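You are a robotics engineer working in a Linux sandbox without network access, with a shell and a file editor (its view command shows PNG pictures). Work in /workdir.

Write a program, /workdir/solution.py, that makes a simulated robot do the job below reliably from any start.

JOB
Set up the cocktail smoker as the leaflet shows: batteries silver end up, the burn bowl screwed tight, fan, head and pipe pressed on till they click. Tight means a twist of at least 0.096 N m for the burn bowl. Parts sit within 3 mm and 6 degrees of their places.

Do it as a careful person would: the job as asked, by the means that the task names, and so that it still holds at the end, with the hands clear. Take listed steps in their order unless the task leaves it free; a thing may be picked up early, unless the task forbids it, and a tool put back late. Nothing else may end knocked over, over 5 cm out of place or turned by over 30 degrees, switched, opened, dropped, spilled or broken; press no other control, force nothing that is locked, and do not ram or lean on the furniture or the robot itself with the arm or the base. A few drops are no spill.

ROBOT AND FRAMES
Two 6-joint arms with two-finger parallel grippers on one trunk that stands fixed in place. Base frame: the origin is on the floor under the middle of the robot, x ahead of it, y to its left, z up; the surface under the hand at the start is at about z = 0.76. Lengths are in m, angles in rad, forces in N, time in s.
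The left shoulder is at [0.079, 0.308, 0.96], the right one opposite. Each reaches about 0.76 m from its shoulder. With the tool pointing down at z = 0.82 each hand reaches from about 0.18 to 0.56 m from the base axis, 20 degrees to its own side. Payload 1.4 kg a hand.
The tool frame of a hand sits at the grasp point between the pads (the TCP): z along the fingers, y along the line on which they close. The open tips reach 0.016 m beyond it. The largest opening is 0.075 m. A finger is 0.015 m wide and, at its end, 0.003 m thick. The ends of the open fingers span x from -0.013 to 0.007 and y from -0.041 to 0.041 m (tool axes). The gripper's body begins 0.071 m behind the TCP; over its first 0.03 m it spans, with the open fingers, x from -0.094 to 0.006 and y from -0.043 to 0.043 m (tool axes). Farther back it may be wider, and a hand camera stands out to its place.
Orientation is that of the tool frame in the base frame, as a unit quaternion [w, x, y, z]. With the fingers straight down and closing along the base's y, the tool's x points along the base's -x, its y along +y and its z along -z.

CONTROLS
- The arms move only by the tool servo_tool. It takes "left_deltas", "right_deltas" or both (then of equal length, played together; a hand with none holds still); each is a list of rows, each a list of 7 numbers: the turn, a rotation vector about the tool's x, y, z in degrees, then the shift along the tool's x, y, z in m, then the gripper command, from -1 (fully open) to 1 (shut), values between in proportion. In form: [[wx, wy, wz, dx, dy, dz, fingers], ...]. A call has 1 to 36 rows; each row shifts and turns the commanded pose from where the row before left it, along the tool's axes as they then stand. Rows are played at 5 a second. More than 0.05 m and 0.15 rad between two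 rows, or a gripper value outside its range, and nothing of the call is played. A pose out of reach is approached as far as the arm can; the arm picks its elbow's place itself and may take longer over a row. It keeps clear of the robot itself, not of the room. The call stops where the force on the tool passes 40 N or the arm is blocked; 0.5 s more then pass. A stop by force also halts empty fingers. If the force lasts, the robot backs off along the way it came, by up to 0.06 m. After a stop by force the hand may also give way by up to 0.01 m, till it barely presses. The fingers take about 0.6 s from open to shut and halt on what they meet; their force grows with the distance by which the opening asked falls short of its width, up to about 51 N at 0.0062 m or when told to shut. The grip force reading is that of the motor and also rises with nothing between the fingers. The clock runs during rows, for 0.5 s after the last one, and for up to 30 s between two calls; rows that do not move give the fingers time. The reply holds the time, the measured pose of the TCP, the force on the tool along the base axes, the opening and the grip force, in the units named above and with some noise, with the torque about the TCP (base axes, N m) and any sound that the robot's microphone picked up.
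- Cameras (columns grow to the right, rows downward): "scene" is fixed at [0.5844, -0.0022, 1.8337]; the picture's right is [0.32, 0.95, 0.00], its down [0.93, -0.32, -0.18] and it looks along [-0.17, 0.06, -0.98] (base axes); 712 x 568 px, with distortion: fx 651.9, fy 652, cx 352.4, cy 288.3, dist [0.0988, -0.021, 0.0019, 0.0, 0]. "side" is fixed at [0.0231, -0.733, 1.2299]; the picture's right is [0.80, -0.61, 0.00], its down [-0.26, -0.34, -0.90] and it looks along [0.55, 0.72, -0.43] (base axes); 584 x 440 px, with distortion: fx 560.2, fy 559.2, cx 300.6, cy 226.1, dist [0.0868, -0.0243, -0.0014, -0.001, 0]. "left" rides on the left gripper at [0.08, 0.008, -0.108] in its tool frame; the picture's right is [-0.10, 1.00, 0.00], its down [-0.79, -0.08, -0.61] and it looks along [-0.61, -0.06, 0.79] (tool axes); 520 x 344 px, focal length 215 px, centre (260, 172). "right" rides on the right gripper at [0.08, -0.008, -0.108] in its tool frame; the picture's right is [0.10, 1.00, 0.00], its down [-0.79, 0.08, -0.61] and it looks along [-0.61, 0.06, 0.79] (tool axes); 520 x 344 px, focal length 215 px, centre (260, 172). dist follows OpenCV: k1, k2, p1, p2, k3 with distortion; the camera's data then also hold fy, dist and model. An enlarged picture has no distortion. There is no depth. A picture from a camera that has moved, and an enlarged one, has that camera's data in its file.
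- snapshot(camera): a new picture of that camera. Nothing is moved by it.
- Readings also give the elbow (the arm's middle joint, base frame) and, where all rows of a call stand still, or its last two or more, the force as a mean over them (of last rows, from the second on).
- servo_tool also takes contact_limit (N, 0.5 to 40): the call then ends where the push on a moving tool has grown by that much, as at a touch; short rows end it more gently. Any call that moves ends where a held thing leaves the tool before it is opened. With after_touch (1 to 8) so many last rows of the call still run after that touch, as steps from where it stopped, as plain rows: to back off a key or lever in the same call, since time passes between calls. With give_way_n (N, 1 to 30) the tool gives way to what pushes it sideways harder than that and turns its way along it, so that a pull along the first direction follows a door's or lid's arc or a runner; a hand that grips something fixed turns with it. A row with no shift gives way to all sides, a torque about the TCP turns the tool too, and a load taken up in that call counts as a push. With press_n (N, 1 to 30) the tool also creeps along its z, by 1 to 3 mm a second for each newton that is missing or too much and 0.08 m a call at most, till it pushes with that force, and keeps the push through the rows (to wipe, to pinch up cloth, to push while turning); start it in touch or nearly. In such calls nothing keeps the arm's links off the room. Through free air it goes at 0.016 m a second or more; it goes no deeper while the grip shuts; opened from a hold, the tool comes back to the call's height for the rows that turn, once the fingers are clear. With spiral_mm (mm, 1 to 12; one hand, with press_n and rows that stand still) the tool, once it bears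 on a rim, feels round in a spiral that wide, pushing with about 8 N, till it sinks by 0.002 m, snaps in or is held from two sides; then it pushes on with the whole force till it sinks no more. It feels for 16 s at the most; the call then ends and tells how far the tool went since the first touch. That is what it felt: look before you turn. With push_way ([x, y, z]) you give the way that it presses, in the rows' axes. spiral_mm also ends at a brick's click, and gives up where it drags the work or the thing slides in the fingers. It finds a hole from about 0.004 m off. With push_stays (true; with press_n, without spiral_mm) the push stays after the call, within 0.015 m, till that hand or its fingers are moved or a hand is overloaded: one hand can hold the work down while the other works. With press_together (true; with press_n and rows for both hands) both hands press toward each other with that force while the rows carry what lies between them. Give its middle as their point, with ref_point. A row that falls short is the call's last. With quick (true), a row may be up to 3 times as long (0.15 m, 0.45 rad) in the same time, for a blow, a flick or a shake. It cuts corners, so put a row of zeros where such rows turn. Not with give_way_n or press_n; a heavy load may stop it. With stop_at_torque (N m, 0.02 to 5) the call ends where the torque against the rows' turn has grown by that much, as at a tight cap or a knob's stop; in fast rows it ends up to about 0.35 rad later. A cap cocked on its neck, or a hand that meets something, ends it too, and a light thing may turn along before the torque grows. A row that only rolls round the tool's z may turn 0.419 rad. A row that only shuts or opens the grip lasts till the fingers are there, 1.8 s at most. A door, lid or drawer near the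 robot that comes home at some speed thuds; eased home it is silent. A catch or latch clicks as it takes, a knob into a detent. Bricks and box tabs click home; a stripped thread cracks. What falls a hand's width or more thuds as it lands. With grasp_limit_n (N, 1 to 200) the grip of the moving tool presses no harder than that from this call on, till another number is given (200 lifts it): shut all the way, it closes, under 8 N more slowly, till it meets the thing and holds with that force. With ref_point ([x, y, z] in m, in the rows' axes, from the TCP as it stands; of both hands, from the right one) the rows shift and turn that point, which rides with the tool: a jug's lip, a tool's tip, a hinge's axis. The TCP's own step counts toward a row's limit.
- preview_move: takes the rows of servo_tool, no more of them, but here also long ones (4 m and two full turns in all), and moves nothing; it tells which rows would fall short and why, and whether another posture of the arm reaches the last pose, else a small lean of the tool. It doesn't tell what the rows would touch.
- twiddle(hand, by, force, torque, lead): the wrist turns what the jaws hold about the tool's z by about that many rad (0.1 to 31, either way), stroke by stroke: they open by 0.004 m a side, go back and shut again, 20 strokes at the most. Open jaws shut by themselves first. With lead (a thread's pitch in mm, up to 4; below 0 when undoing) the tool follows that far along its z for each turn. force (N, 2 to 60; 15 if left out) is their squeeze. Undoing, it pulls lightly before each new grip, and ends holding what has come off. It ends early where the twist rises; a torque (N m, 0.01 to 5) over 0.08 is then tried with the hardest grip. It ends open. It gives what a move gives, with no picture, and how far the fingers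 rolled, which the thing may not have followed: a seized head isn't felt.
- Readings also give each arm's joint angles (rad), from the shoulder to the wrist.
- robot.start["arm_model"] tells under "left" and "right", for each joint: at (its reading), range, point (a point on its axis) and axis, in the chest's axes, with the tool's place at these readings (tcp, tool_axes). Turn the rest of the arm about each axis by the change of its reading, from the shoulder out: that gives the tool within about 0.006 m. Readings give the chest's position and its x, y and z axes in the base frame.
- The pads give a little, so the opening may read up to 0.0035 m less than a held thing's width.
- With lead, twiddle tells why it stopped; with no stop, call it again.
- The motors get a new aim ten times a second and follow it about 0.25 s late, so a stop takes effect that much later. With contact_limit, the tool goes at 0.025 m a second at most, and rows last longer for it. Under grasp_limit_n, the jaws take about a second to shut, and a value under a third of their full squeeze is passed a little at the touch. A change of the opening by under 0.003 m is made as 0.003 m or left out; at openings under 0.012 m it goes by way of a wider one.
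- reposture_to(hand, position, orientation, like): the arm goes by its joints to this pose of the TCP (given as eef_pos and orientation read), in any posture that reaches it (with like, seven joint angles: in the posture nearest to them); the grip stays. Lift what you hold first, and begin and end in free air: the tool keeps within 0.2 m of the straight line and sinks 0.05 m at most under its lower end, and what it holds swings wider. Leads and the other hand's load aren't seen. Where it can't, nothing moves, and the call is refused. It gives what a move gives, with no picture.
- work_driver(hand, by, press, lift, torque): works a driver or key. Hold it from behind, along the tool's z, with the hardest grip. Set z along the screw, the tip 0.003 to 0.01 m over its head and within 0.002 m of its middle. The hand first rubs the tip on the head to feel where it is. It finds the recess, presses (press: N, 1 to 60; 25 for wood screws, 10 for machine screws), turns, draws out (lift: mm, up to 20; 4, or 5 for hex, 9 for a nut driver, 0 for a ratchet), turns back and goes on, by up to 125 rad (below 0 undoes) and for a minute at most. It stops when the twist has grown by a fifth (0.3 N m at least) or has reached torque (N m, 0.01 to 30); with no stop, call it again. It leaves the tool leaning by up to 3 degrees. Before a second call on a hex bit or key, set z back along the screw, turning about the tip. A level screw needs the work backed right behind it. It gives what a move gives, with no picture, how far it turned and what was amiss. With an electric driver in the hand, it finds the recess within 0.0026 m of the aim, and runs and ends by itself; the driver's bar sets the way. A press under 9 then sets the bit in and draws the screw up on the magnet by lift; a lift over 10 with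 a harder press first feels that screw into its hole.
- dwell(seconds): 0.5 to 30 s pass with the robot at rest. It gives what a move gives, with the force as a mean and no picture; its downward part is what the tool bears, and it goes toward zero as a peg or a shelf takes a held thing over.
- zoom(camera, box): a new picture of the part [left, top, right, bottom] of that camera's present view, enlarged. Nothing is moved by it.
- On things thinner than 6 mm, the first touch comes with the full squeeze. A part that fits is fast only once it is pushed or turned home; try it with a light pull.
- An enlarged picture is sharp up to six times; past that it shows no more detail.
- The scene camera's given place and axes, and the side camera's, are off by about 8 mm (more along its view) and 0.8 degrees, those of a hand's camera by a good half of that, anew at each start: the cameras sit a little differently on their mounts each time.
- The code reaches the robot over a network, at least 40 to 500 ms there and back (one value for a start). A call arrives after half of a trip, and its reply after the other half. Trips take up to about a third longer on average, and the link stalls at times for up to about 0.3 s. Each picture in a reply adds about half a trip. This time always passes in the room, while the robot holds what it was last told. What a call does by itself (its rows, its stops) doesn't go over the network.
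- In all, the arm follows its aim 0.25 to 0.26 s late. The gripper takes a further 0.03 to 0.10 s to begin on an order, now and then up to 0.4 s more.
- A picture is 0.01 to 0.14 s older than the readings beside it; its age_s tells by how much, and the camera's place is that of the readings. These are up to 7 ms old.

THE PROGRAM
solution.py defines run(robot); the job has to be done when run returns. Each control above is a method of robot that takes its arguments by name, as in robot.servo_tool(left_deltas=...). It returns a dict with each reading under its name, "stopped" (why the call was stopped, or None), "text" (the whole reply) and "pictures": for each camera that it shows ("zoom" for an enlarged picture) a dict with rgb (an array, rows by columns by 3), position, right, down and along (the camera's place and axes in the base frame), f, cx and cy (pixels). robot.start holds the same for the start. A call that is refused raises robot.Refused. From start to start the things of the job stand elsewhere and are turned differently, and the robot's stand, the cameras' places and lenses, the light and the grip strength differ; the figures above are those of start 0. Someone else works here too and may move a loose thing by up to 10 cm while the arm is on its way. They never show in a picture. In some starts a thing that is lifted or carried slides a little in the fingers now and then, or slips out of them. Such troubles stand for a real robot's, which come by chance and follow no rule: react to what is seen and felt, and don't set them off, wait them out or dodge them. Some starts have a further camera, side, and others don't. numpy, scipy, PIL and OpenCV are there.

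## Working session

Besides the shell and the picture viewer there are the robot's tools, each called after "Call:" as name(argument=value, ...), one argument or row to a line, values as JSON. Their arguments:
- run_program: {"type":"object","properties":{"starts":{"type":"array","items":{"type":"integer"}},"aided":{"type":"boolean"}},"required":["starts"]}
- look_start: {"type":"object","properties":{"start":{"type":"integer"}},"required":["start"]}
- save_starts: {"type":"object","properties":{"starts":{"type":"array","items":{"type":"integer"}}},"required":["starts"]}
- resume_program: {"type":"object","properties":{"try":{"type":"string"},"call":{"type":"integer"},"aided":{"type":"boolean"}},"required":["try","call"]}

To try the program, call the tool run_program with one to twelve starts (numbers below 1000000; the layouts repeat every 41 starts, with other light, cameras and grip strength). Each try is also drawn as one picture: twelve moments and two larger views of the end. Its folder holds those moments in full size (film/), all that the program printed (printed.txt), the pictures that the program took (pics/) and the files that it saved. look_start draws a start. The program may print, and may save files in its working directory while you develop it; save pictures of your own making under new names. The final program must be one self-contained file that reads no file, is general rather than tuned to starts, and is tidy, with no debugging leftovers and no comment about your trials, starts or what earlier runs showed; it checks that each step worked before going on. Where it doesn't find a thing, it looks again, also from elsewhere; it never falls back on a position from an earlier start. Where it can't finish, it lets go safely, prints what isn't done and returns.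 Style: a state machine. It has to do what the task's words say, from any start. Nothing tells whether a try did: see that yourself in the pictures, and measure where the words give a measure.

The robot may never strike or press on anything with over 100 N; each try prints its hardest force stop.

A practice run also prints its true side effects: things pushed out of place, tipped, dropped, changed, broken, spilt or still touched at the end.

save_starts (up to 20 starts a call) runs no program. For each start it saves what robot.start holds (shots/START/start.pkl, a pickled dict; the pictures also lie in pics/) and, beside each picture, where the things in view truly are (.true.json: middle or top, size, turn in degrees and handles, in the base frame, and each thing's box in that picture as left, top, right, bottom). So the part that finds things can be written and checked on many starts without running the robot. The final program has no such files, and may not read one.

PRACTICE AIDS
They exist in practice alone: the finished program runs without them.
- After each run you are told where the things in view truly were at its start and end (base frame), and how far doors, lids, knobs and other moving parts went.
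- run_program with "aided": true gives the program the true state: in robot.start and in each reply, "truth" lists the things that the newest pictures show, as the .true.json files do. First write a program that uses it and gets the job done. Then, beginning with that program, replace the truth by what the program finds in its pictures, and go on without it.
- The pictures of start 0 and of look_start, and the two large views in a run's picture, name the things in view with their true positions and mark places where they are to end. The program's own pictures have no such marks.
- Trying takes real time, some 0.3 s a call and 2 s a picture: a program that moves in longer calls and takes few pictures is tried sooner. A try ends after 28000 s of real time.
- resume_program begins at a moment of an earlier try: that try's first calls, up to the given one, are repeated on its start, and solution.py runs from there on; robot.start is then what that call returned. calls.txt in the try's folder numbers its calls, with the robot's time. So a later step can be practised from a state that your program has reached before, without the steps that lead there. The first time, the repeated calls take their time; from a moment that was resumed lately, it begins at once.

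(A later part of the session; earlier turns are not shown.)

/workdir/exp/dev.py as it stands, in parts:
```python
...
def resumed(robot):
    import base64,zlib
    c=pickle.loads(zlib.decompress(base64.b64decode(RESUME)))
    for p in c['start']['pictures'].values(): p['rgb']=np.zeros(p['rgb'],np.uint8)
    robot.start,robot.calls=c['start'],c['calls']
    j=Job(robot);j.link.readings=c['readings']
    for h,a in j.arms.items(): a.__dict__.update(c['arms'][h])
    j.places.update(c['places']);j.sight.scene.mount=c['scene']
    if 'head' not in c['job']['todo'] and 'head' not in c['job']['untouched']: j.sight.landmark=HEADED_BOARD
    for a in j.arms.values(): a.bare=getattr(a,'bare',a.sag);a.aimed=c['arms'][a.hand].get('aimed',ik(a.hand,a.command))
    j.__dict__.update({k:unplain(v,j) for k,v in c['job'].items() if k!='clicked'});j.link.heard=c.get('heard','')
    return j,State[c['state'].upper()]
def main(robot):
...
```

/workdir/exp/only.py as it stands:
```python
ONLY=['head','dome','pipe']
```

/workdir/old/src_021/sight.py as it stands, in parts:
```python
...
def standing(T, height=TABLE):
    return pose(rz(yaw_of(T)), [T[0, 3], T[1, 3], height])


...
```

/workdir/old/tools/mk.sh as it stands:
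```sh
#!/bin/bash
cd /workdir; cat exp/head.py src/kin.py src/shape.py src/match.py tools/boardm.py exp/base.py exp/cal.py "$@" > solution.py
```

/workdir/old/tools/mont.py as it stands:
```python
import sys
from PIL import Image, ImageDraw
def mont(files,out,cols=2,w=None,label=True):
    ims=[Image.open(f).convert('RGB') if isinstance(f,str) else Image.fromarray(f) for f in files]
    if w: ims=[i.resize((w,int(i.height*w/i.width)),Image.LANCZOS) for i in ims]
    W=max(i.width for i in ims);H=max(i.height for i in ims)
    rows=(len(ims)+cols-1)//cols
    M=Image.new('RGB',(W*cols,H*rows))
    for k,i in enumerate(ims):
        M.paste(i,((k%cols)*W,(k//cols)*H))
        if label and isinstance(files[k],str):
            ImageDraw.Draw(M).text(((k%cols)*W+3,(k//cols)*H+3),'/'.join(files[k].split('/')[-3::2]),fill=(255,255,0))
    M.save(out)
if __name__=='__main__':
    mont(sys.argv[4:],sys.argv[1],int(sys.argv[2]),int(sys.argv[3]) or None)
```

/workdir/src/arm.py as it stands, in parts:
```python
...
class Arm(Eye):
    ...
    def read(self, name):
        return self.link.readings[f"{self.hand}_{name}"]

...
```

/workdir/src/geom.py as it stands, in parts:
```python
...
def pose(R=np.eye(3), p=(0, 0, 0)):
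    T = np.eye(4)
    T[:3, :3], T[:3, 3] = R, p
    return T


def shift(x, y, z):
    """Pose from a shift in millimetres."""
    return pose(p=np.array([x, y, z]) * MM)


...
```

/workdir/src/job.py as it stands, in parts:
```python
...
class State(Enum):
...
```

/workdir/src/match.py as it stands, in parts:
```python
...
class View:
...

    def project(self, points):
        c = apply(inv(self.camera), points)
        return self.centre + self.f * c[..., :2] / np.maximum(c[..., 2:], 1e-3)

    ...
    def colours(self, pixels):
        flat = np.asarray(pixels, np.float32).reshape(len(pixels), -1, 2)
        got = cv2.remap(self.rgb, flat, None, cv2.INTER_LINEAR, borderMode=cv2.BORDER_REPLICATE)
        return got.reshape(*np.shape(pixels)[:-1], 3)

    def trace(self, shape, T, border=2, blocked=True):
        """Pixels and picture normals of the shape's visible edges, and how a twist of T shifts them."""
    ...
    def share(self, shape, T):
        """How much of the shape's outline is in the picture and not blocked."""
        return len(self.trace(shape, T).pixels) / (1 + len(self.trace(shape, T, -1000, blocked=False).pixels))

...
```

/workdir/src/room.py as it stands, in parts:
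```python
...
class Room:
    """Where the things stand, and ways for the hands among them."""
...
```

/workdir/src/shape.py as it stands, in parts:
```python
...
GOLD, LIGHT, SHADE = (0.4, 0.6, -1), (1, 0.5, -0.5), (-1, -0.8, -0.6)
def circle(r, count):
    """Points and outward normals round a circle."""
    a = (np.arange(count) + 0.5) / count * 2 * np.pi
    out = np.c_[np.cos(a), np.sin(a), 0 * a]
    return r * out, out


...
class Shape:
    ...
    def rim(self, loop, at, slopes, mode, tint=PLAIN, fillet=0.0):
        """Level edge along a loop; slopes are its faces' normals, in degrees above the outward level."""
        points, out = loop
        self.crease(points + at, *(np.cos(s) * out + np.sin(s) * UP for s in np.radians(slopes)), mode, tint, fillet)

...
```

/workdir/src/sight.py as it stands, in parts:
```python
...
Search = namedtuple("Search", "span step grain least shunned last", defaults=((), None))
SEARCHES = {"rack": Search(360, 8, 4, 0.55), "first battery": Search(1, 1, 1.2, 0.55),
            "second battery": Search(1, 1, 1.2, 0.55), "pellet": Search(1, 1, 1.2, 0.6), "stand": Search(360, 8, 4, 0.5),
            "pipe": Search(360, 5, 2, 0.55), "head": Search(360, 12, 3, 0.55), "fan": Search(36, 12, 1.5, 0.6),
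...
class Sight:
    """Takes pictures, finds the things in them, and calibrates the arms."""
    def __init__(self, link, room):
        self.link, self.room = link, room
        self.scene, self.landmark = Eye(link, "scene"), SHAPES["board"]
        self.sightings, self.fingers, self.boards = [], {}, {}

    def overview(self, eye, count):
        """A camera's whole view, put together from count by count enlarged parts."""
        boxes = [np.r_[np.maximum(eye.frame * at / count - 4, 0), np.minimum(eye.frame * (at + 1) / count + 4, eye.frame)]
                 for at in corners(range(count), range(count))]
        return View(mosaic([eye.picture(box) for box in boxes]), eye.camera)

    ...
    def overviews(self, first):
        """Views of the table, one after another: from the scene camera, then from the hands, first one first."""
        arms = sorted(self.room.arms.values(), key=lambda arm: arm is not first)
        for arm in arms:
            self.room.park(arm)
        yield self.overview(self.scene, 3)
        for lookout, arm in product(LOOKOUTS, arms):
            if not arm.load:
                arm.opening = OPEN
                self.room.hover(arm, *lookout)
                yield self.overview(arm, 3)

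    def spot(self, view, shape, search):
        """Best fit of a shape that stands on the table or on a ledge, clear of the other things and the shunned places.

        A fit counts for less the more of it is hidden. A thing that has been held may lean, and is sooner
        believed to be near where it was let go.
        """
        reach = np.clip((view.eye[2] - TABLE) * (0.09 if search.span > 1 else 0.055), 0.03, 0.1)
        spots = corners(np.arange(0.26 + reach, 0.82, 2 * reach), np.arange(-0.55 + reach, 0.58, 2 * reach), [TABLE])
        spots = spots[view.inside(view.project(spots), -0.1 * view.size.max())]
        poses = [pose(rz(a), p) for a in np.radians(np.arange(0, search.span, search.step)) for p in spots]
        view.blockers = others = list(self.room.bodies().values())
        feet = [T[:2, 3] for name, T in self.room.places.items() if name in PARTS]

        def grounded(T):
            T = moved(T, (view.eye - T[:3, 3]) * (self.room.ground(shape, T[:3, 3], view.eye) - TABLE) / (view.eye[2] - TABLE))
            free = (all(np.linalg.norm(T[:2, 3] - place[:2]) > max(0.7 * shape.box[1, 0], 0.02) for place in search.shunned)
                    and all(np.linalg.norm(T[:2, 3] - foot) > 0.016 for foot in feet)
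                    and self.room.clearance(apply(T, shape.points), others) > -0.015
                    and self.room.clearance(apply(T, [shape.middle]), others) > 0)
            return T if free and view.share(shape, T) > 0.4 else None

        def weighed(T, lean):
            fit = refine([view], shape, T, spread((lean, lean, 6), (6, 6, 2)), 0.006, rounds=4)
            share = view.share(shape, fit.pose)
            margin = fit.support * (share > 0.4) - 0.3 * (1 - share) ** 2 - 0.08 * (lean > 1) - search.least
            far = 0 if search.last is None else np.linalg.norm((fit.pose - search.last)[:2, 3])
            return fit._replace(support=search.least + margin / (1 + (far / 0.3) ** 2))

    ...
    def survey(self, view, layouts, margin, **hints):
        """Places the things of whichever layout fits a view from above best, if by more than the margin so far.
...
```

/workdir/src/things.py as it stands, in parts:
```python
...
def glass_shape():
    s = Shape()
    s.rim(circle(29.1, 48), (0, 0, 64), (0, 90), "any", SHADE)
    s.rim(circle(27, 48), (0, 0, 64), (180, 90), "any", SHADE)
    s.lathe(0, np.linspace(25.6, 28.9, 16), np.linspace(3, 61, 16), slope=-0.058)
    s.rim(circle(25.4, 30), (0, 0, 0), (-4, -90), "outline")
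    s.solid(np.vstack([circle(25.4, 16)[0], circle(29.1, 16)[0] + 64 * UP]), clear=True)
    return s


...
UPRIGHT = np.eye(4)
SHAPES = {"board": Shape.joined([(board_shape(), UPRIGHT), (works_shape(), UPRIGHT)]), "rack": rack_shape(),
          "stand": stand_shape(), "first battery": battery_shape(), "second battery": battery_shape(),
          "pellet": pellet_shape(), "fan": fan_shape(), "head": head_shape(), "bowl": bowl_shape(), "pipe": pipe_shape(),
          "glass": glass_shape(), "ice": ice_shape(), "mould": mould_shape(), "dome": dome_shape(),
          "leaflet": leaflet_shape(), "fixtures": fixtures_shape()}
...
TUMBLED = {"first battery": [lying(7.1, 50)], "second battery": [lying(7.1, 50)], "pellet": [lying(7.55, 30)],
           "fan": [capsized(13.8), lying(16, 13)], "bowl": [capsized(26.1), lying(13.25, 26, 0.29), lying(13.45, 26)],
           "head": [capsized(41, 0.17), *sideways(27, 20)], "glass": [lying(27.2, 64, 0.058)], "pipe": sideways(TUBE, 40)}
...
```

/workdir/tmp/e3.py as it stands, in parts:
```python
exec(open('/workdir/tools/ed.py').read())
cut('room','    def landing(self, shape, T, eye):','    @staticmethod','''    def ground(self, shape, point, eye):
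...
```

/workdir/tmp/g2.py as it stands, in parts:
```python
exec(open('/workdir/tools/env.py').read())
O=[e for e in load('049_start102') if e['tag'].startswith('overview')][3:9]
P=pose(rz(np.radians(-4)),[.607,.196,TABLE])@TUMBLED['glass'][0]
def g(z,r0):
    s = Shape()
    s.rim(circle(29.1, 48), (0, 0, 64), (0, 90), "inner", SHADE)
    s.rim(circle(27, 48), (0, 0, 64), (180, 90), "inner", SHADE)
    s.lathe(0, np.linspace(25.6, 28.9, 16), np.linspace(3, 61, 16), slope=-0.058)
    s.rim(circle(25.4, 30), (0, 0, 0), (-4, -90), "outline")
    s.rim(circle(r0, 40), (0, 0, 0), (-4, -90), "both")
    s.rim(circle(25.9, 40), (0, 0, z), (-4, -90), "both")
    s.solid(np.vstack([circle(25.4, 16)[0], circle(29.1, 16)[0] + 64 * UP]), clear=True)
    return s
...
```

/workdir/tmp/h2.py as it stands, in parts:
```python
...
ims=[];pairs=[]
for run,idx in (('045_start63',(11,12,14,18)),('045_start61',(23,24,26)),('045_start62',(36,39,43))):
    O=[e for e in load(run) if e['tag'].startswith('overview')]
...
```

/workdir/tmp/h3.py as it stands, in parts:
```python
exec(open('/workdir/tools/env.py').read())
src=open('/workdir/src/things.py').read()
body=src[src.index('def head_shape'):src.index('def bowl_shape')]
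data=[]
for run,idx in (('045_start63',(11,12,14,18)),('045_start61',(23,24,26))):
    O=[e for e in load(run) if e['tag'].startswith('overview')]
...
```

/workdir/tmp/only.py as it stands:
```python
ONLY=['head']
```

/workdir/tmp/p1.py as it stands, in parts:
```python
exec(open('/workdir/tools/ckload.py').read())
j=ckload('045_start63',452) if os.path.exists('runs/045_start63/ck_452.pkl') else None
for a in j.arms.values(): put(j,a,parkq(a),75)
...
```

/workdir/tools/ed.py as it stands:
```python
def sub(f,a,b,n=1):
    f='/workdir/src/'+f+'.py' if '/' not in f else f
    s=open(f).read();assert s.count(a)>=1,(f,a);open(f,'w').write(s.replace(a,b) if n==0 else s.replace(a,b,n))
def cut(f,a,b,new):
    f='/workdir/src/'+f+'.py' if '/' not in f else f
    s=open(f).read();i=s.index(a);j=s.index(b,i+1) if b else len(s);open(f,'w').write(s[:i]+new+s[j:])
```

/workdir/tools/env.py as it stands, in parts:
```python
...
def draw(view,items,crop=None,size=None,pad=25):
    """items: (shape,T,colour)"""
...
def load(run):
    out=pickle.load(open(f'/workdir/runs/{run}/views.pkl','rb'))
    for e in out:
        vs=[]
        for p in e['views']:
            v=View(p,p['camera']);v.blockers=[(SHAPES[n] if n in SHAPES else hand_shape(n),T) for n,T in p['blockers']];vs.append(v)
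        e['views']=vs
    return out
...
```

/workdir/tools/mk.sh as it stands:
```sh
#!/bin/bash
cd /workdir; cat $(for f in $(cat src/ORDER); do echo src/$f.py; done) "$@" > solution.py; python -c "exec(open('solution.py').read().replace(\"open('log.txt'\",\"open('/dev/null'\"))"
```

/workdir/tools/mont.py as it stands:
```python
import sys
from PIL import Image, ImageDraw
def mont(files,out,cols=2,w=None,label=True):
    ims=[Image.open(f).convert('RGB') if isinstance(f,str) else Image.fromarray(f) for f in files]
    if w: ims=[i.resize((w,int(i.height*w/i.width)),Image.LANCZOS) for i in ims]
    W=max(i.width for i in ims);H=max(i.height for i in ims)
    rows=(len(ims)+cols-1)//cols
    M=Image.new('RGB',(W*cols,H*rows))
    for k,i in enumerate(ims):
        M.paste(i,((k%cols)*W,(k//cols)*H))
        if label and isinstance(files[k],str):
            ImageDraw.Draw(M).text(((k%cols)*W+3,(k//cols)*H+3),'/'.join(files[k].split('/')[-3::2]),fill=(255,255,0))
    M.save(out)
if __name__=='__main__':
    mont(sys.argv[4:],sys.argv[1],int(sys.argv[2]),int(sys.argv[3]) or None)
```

View /workdir/tmp/a.png

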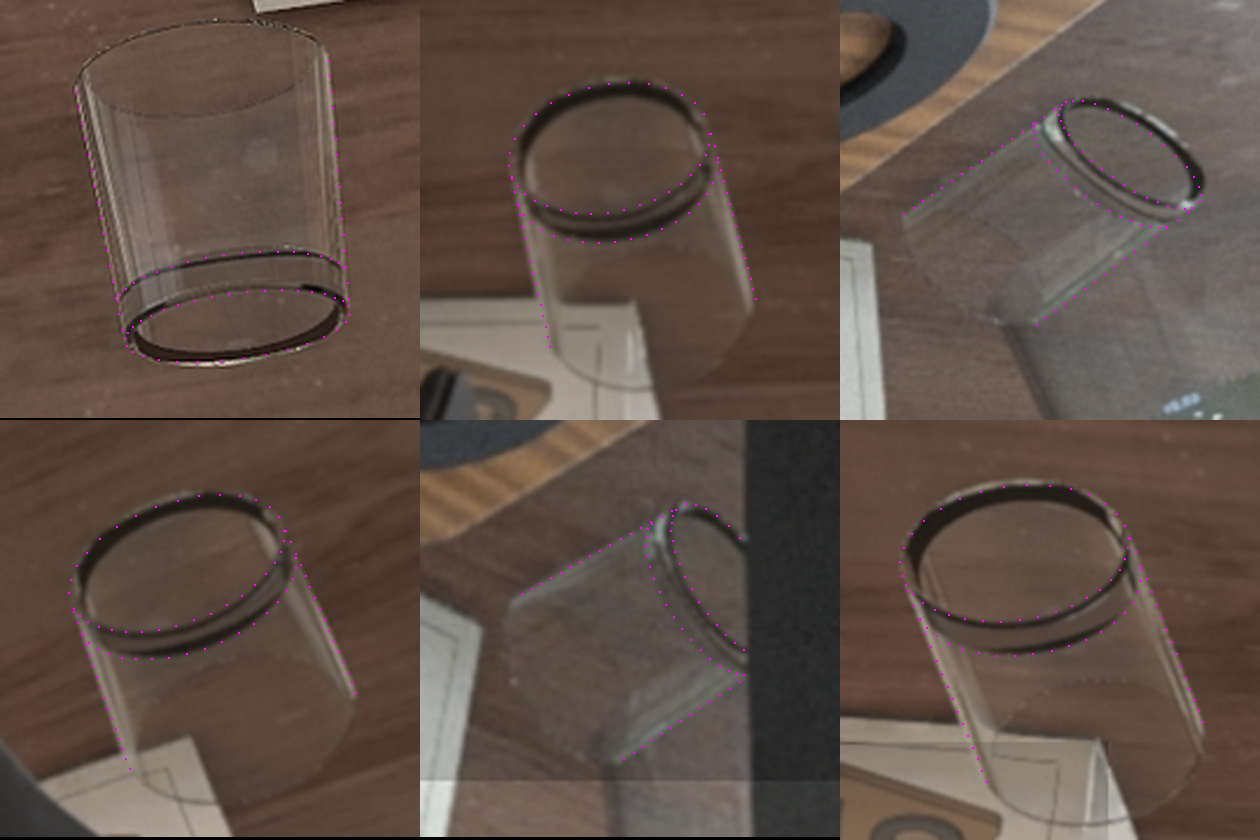

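```bash
cd /workdir && python - <<'E'
exec(open('tools/ed.py').read())
sub('src/things.py','''(0, 0, 64), (0, 90), "any", SHADE)''','''(0, 0, 64), (0, 90), "inner", SHADE)''')
sub('src/things.py','''(0, 0, 64), (180, 90), "any", SHADE)''','''(0, 0, 64), (180, 90), "inner", SHADE)''')
sub('src/things.py','''    s.rim(circle(25.4, 30), (0, 0, 0), (-4, -90), "outline")
''','''    s.rim(circle(25.4, 30), (0, 0, 0), (-4, -90), "outline")
    s.rim(circle(25.4, 40), (0, 0, 0), (-4, -90), "both")
    s.rim(circle(25.9, 40), (0, 0, 8), (-4, -90), "both")
''')
sub('src/match.py','''    def project(self, points):''','''    def changes(self, earlier):
        """The same view, but 1 near the edges that have come or gone since an earlier view from this place, and else 0."""
        view, ratio = copy(self), np.log((self.rgb + 25) / (earlier.rgb + 25))
        step = np.abs(cv2.GaussianBlur(ratio, (0, 0), 1.5) - cv2.GaussianBlur(ratio, (0, 0), 5)).sum(2)
        view.rgb = np.dstack([cv2.dilate(np.float32(step > 7 * np.median(step)), np.ones((25, 25)))] * 3)
        return view

    def project(self, points):''')
sub('src/sight.py','''        self.sightings, self.fingers, self.boards = [], {}, {}
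''','''        self.sightings, self.fingers, self.boards, self.outset, self.changes = [], {}, {}, None, None
''')
sub('src/sight.py','''        yield self.overview(self.scene, 3)
''','''        view = self.overview(self.scene, 3)
        self.outset = self.outset or view
        self.changes = view.changes(self.outset)
        yield view
''')
sub('src/sight.py','''    def spot(self, view, shape, search):''','''    def unchanged(self, shape, T):
        """Tells whether the scene camera has a good sight of where a shape would be, and all looks there as at the outset."""
        self.changes.blockers = list(self.room.standing().values())
        return self.changes.share(shape, T) > 0.6 and self.changes.colours(self.changes.trace(shape, T).pixels).mean() < 0.5

    def spot(self, view, shape, search):''')
sub('src/sight.py','''        A fit counts for less the more of it is hidden. A thing that has been held may lean, and is sooner
        believed to be near where it was let go.
''','''        A fit counts for less the more of it is hidden. A thing that has been held may lean; it is sooner
        believed to be near where it was let go, and elsewhere only if something has changed there.
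''')
sub('src/sight.py','''        def grounded(T):''','''        def strayed(T):
            return 0 if search.last is None else np.linalg.norm((T - search.last)[:2, 3])

        def grounded(T):''')
sub('src/sight.py','''                    and all(np.linalg.norm(T[:2, 3] - foot) > 0.016 for foot in feet)
''','''                    and all(np.linalg.norm(T[:2, 3] - foot) > 0.016 for foot in feet)
                    and not (strayed(T) > 0.04 and self.unchanged(shape, T))
''')
sub('src/sight.py','''            far = 0 if search.last is None else np.linalg.norm((fit.pose - search.last)[:2, 3])
            return fit._replace(support=search.least + margin / (1 + (far / 0.3) ** 2))''','''            return fit._replace(support=search.least + margin / (1 + (strayed(T) / 0.3) ** 2))''')
E
cat > tmp/s1.py <<'E'
exec(open('/workdir/tools/env.py').read())
from multiprocessing import Pool
CASES=[('049_start102','glass',(540,130),(3,4,5,6)),('045_start61','first battery',(554,-103),(3,4)),('045_start61','second battery',(545,-116),(8,10)),('045_start61','fan',(489,-120),(13,14)),
('045_start61','head',(517,-83),(23,24)),('045_start63','head',(466,-196),(11,12)),('045_start62','head',(526,-50),(36,37,39)),('045_start63','glass',(562,66),(20,21,22,23)),
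('045_start61','glass',(535,199),(32,33)),('045_start61','dome',(529,115),(36,37,38)),('045_start62','dome',(500,266),(46,47,48)),('045_start62','first battery',(568,-23),(3,6,7)),('045_start62','fan',(497,-60),(31,32,33)),
('045_start63','first battery',(542,-180),(3,4)),('045_start63','second battery',(523,-271),(5,6)),('045_start63','fan',(523,-182),(7,8,9))]
def one(c):
    run,name,last,idx=c;out=[];ims=[]
    O=[e for e in load(run) if e['tag'].startswith('overview')]
    for i in idx:
        t=time.time()
        v=O[i]['views'][0];room=Room({});room.places=dict(O[i]['places']);room.places.pop(name,None)
        S=Sight.__new__(Sight);S.room=room;res=[];spot=S.spot
        sc=[e for e in O[:i+1] if 'scene' in e['tag']];S.changes=sc[-1]['views'][0].changes(sc[0]['views'][0])
        def sp(*a):
            f=spot(*a);res.append('%.2f(%.0f)'%(f.support,np.degrees(np.arccos(min(f.pose[2,2],1)))));return f
        S.spot=sp
        m=S.survey(v,[{name:r} for r in (UPRIGHT,*TUMBLED.get(name,()))],0,last=shift(*last,800))
        P=room.places.get(name)
        px=[] if P is None else S.changes.trace(SHAPES[name],P).pixels
        out.append('%s %s %d %s %s margin %.2f %s ch %.2f all %.2f %.0fs'%(run[-2:],name,i,O[i]['tag'][9:],' '.join(res),m,'' if P is None else (P[:3,3]*1e3).round(),S.changes.colours(px).mean() if len(px) else -1,S.changes.rgb.mean(),time.time()-t))
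        if P is not None:
            im=draw(v,[(SHAPES[name],P,(255,0,255))],[0],190);cv2.putText(im,'%s/%d'%(run[-2:],i),(3,14),0,.5,(255,255,0),1);ims.append(im)
    return out,ims
cv2.setNumThreads(1)
with Pool(os.cpu_count()) as p: R=p.map(one,CASES,1)
for o,_ in R: print(*o,sep='\n')
mont([i for _,m in R for i in m],'tmp/a.png',8)
E
time python tmp/s1.py
```

```text
02 glass 3 scene 0.36(0) 0.85(0) margin 0.25 [575. 200. 785.] ch 1.00 all 0.13 2s
02 glass 4 left 0.41(0) 0.75(5) margin 0.15 [575. 203. 785.] ch 1.00 all 0.13 6s
02 glass 5 right 0.36(7) 0.65(0) margin 0.05 [571. 188. 785.] ch 0.69 all 0.13 5s
02 glass 6 left 0.36(0) 0.74(5) margin 0.14 [578. 199. 785.] ch 1.00 all 0.13 6s
61 first battery 3 scene 0.87(0) 0.51(0) margin 0.32 [ 556. -104.  834.] ch 1.00 all 0.11 3s
61 first battery 4 right 0.81(0) 0.73(0) margin 0.26 [ 562. -104.  834.] ch 1.00 all 0.11 7s
61 second battery 8 scene 0.57(0) 0.82(0) margin 0.22 [ 545. -137.  767.] ch 1.00 all 0.19 3s
61 second battery 10 right 0.58(0) 0.67(0) margin 0.07 [ 539. -140.  767.] ch 1.00 all 0.19 7s
61 fan 13 scene 0.92(0) 0.73(0) 0.59(0) margin 0.32 [ 491. -121.  779.] ch 1.00 all 0.19 3s
61 fan 14 right 0.87(0) 0.57(0) 0.62(0) margin 0.27 [ 489. -128.  779.] ch 1.00 all 0.19 9s
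61 head 23 scene 0.47(0) 0.76(0) 0.53(0) 0.51(0) margin 0.21 [ 384. -128.  801.] ch 1.00 all 0.20 8s
61 head 24 right 0.40(0) 0.81(0) 0.49(0) 0.49(0) margin 0.26 [ 383. -134.  801.] ch 1.00 all 0.20 29s
63 head 11 scene 0.45(8) 0.70(0) 0.56(11) 0.56(12) margin 0.15 [ 374. -202.  801.] ch 1.00 all 0.23 8s
63 head 12 right 0.43(0) 0.66(0) 0.44(0) 0.44(0) margin 0.11 [ 378. -206.  801.] ch 1.00 all 0.23 30s
62 head 36 scene 0.44(5) 0.55(0) 0.55(0) 0.67(0) margin 0.12 [ 365. -148.  787.] ch 1.00 all 0.17 9s
62 head 37 right 0.46(0) 0.50(7) 0.50(0) 0.53(0) margin 0.00  ch -1.00 all 0.17 35s
62 head 39 right 0.44(0) 0.46(0) 0.52(0) 0.57(0) margin 0.02 [ 363. -148.  787.] ch 1.00 all 0.17 40s
63 glass 20 scene 0.80(15) 0.71(0) margin 0.38 [566.  70. 779.] ch 1.00 all 0.23 2s
63 glass 21 left 0.49(11) 0.55(3) margin 0.07 [556.  77. 779.] ch 1.00 all 0.23 5s
63 glass 22 right 0.35(0) 0.57(0) margin 0.00  ch -1.00 all 0.23 5s
63 glass 23 left 0.78(15) 0.62(0) margin 0.36 [566.  66. 779.] ch 1.00 all 0.23 6s
61 glass 32 scene 0.38(0) 0.58(0) margin 0.00  ch -1.00 all 0.22 2s
61 glass 33 left 0.41(0) 0.84(0) margin 0.24 [507. 212. 785.] ch 1.00 all 0.22 5s
61 dome 36 scene 0.44(0) margin 0.00  ch -1.00 all 0.24 1s
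61 dome 37 left 0.41(0) margin 0.00  ch -1.00 all 0.24 1s
61 dome 38 right 0.49(0) margin 0.00  ch -1.00 all 0.24 1s
62 dome 46 scene 0.50(0) margin 0.00  ch -1.00 all 0.19 1s
62 dome 47 left 0.44(0) margin 0.00  ch -1.00 all 0.19 2s
62 dome 48 right 0.48(0) margin 0.00  ch -1.00 all 0.19 2s
62 first battery 3 scene 0.60(0) 0.67(0) margin 0.07 [627.  48. 786.] ch 1.00 all 0.16 3s
62 first battery 6 right 0.53(0) 0.64(0) margin 0.04 [ 872. -355.  767.] ch 0.46 all 0.15 7s
62 first battery 7 left 0.58(0) 0.71(0) margin 0.11 [603.  67. 786.] ch 0.56 all 0.15 8s
62 fan 31 scene 0.56(0) 0.84(0) 0.58(4) margin 0.24 [501. -93. 774.] ch 1.00 all 0.17 4s
62 fan 32 right 0.38(0) 0.62(0) 0.50(0) margin 0.02 [ 483. -105.  774.] ch 0.90 all 0.17 10s
62 fan 33 left 0.38(0) 0.78(0) 0.61(0) margin 0.18 [498. -88. 774.] ch 1.00 all 0.17 12s
63 first battery 3 scene 0.53(0) 0.84(0) margin 0.24 [ 539. -211.  767.] ch 1.00 all 0.14 3s
63 first battery 4 right 0.52(0) 0.74(0) margin 0.14 [ 538. -212.  767.] ch 1.00 all 0.14 7s
63 second battery 5 scene 0.65(6) 0.83(0) margin 0.23 [ 535. -273.  767.] ch 1.00 all 0.21 3s
63 second battery 6 right 0.63(11) 0.87(0) margin 0.27 [ 534. -275.  767.] ch 1.00 all 0.21 6s
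63 fan 7 scene 0.50(0) 0.73(0) 0.60(0) margin 0.13 [ 553. -308.  774.] ch 1.00 all 0.22 4s
63 fan 8 right 0.39(0) 0.66(0) 0.55(0) margin 0.06 [ 554. -308.  774.] ch 1.00 all 0.22 9s
63 fan 9 left 0.38(0) 0.56(9) 0.64(0) margin 0.04 [868. 239. 776.] ch 0.00 all 0.22 9s
real	2m59.372s
user	5m26.187s
sys	0m6.978s
```

```bash
cd /workdir && cat > tmp/g3.py <<'E'
exec(open('/workdir/tools/env.py').read())
ims=[]
for run,i in (('049_start102',3),('045_start61',32),('045_start62',3),('045_start63',7)):
    O=[e for e in load(run) if e['tag'].startswith('overview')]
    sc=[e for e in O[:i+1] if 'scene' in e['tag']];v=sc[-1]['views'][0];c=v.changes(sc[0]['views'][0])
    im=np.uint8(v.rgb*(0.35+0.65*c.rgb));ims.append(cv2.resize(im,None,fx=.45,fy=.45,interpolation=cv2.INTER_AREA))
mont(ims,'tmp/a.png',2)
E
python tmp/g3.py
```

```text
(no output)
```

View /workdir/tmp/a.png

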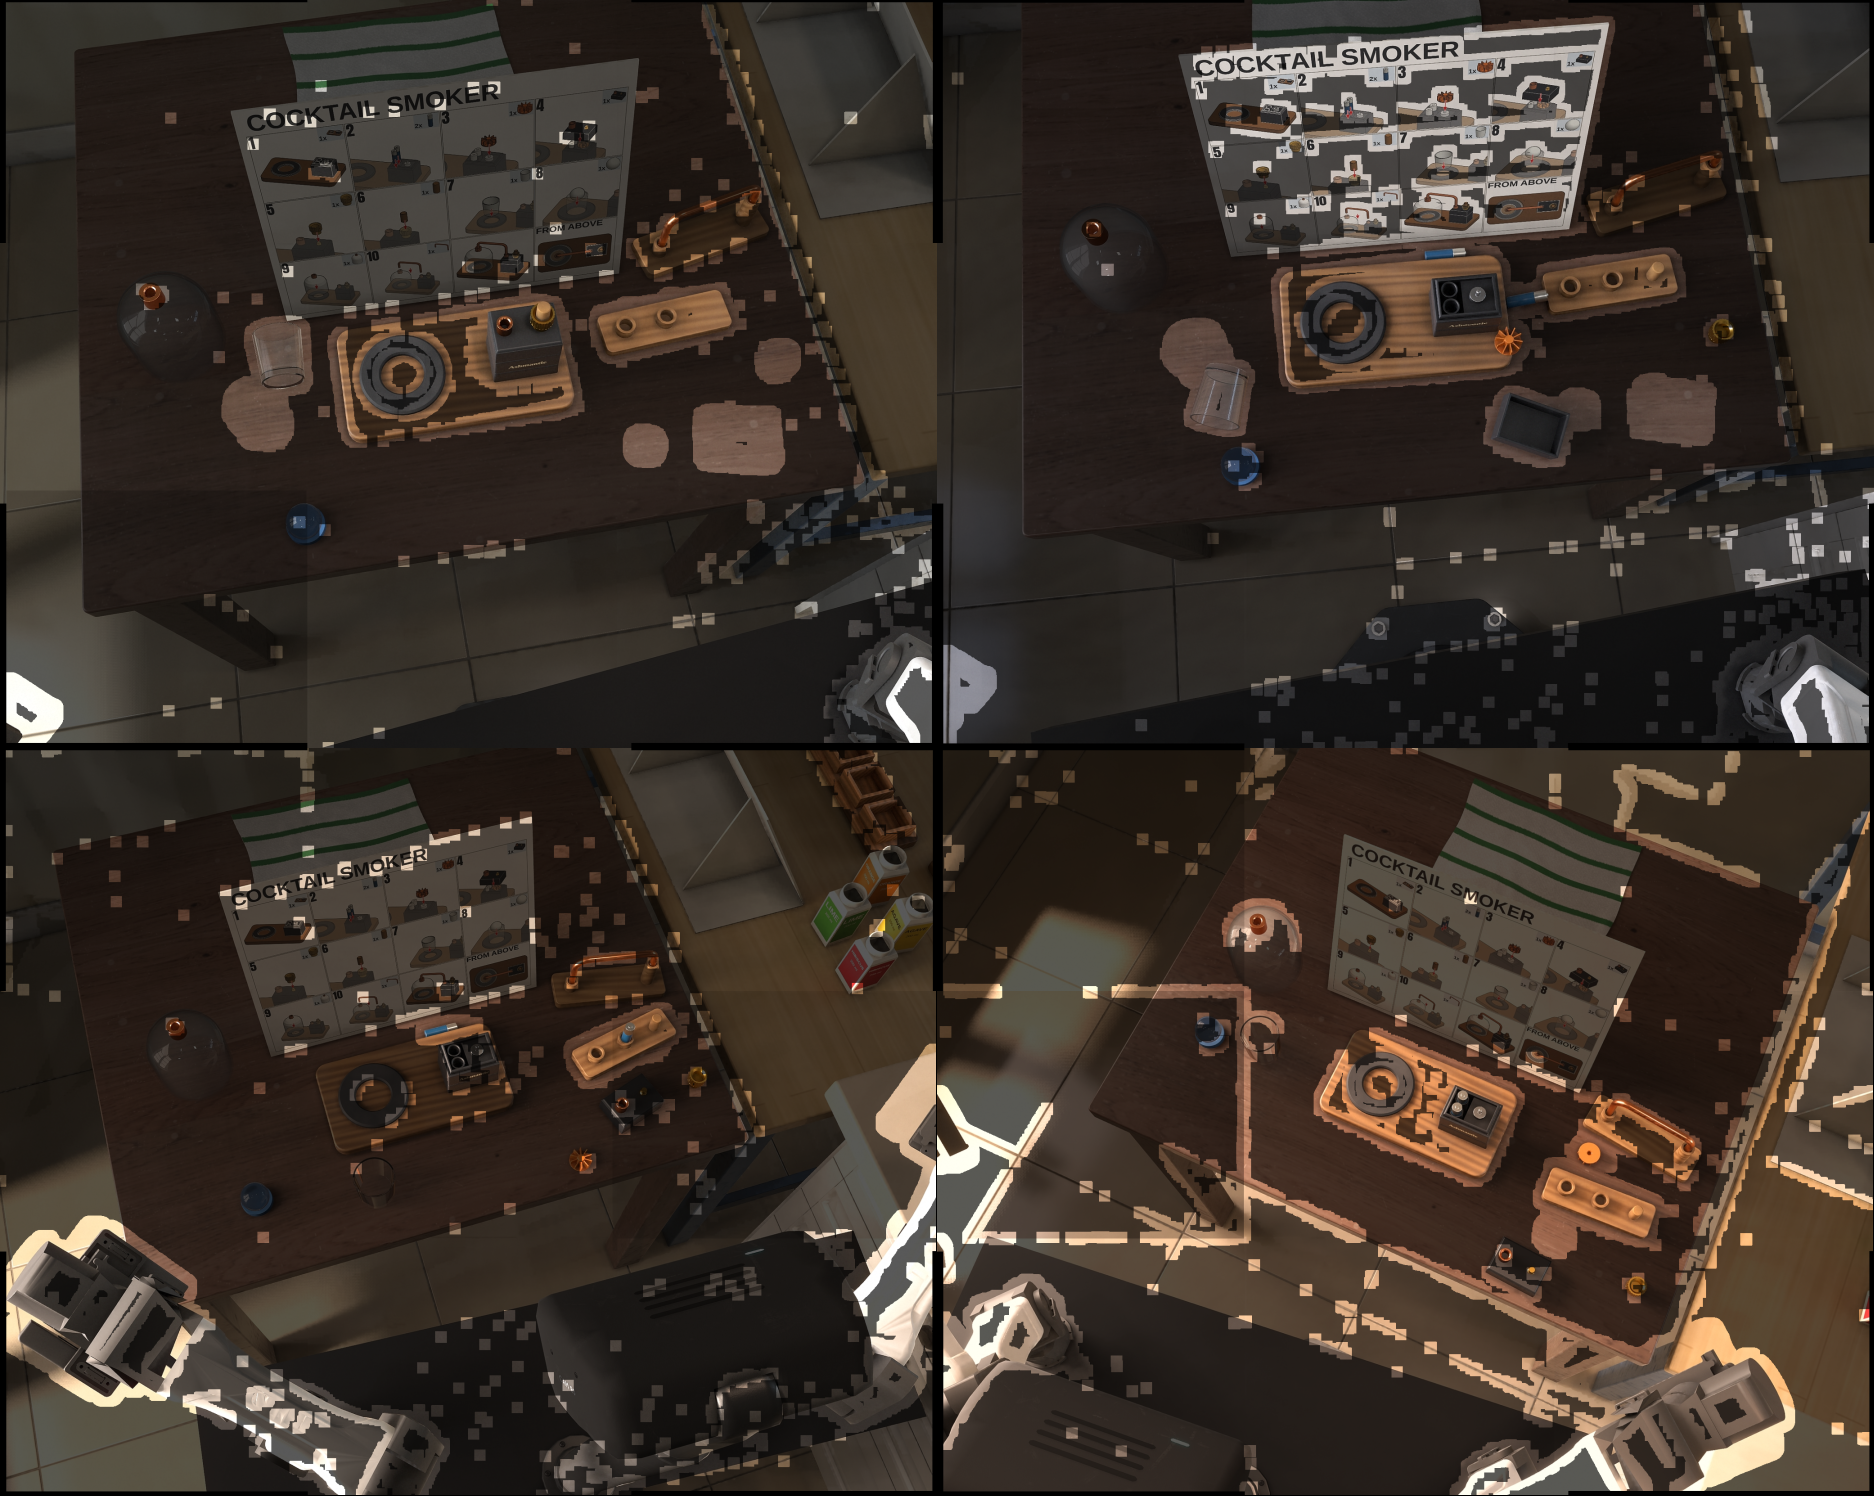

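```bash
cd /workdir && python - <<'E'
exec(open('tools/ed.py').read())
cut('src/match.py','    def changes(self, earlier):','    def project(self, points):','''    def changes(self, earlier):
        """The same view, but 1 near the edges that have come or gone since an earlier view from this place, and else 0."""
        levels = [np.log(view.rgb + 25) for view in (self, earlier)]
        now, then = (cv2.GaussianBlur(level, (0, 0), 1.5) - cv2.GaussianBlur(level, (0, 0), 5) for level in levels)
        view, step = copy(self), np.abs(now - then).sum(2)
        least = 9 * np.median(step) + 0.4 * cv2.dilate(np.abs(then).sum(2), np.ones((5, 5)))
        view.rgb = np.dstack([cv2.dilate(np.float32(step > least), np.ones((25, 25)))] * 3)
        return view

''')
E
sed -n '/def changes/,/def ray/p' src/match.py; python tmp/g3.py; cat tools/ck.sh
```

```text
    def changes(self, earlier):
        """The same view, but 1 near the edges that have come or gone since an earlier view from this place, and else 0."""
        levels = [np.log(view.rgb + 25) for view in (self, earlier)]
        now, then = (cv2.GaussianBlur(level, (0, 0), 1.5) - cv2.GaussianBlur(level, (0, 0), 5) for level in levels)
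        view, step = copy(self), np.abs(now - then).sum(2)
        least = 9 * np.median(step) + 0.4 * cv2.dilate(np.abs(then).sum(2), np.ones((5, 5)))
        view.rgb = np.dstack([cv2.dilate(np.float32(step > least), np.ones((25, 25)))] * 3)
        return view

    def project(self, points):
        c = apply(inv(self.camera), points)
        return self.centre + self.f * c[..., :2] / np.maximum(c[..., 2:], 1e-3)

    def ray(self, pixel):
#!/bin/bash
# tools/ck.sh RUN CALL [extra files]: dev build that resumes from a checkpoint
cd /workdir; r=$1; c=$2; shift 2
python -c "
import base64,zlib
print('RESUME=%r'%base64.b64encode(zlib.compress(open('runs/$r/ck_$c.pkl','rb').read())).decode())" > tmp/ck.py
tools/mk.sh exp/dev.py tmp/ck.py "$@"
```

View /workdir/tmp/a.png

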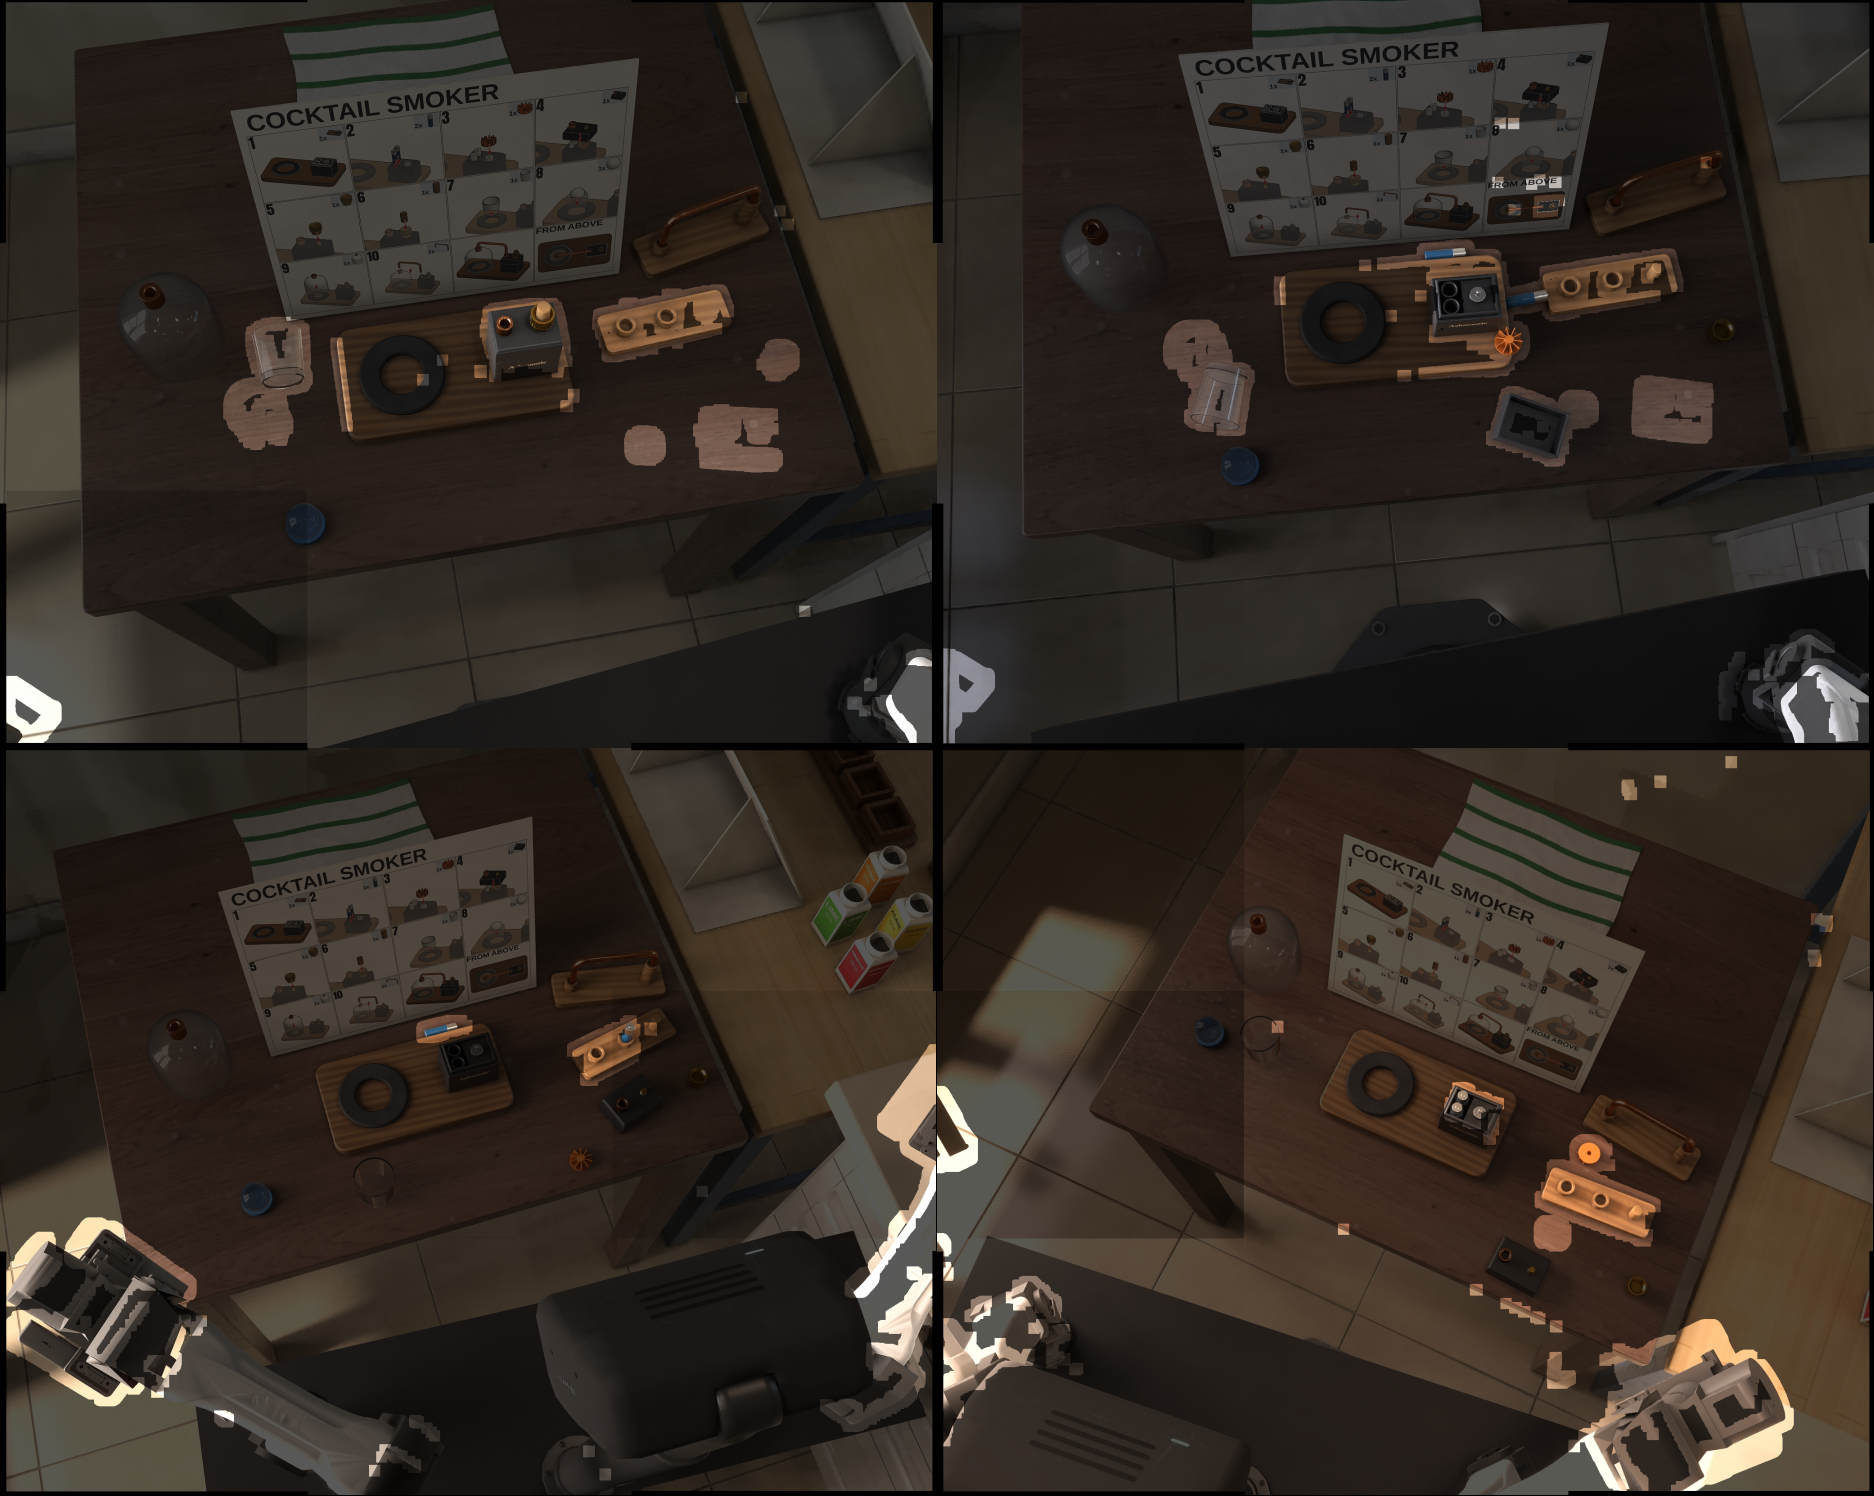

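```bash
cd /workdir && python - <<'E'
exec(open('tools/ed.py').read())
sub('exp/dev.py',"""    return j,State[c['state'].upper()]""","""    Sight.unchanged=lambda *a:False
    return j,State[c['state'].upper()]""")
E
echo "ONLY=['glass','ice']" > tmp/only.py; tools/ck.sh 049_start102 547 tmp/only.py
```

```text
(no output)
```

Call:
resume_program(
  try="049_start102",
  call=547,
)

```text
start 102: the program ran to its end; ended at 1046 s after 125 calls; force stops 0; side effects: none; picture: runs/050_start102/film.png
truly, at the start (base frame, m): battery middle [0.548, -0.221, 0.799], turned -91.0 degrees; battery middle [0.547, -0.273, 0.799], turned -91.0 degrees; oak pellet middle [0.546, -0.325, 0.789], turned -91.0 degrees; rocks glass middle [0.536, 0.226, 0.792], turned -123.0 degrees; ice ball middle [0.406, 0.202, 0.783], turned -67.0 degrees; smoke dome middle [0.673, 0.308, 0.825], turned -90.0 degrees; fan wheel middle [0.4, -0.2, 0.767], turned -110.0 degrees; smoker head middle [0.38, -0.308, 0.782], turned -108.0 degrees; burn bowl middle [0.46, -0.387, 0.773], turned -131.0 degrees; smoke pipe middle [0.648, -0.357, 0.815], turned 98.0 degrees; ice mould middle [0.406, 0.202, 0.765], turned -67.0 degrees; saucer middle [0.161, -0.826, 0.93], turned 175.0 degrees; smoker board middle [0.547, -0.006, 0.806], turned -95.0 degrees; hibiscus bottle middle [0.482, -0.731, 0.793], turned -2.0 degrees; top left island unit drawer middle [-0.072, -0.733, 0.783], slid to 0.0 (shut 0.0, open 0.475)
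truly, at the end (base frame, m): battery middle [0.551, -0.071, 0.829], turned -53.0 degrees; battery middle [0.531, -0.068, 0.829], turned -74.0 degrees; oak pellet middle [0.538, -0.106, 0.89], turned -64.0 degrees; rocks glass middle [0.552, 0.055, 0.812], turned 170.0 degrees; ice ball middle [0.554, 0.054, 0.81], turned -82.0 degrees; smoke dome middle [0.673, 0.308, 0.825], turned -90.0 degrees; fan wheel middle [0.539, -0.1, 0.849], turned -68.0 degrees; smoker head middle [0.54, -0.088, 0.857], turned -95.0 degrees; burn bowl middle [0.538, -0.106, 0.876], turned 85.0 degrees; smoke pipe middle [0.648, -0.357, 0.815], turned 98.0 degrees; saucer middle [0.161, -0.826, 0.93], turned 175.0 degrees; ice mould middle [0.406, 0.202, 0.765], turned -67.0 degrees
truly, parts that move: top left island unit drawer slides from 0 (shut) to 475 (open) mm: 0 at the start, 0 to 0 on the way, 0 at the end
The smoker is set up.
```

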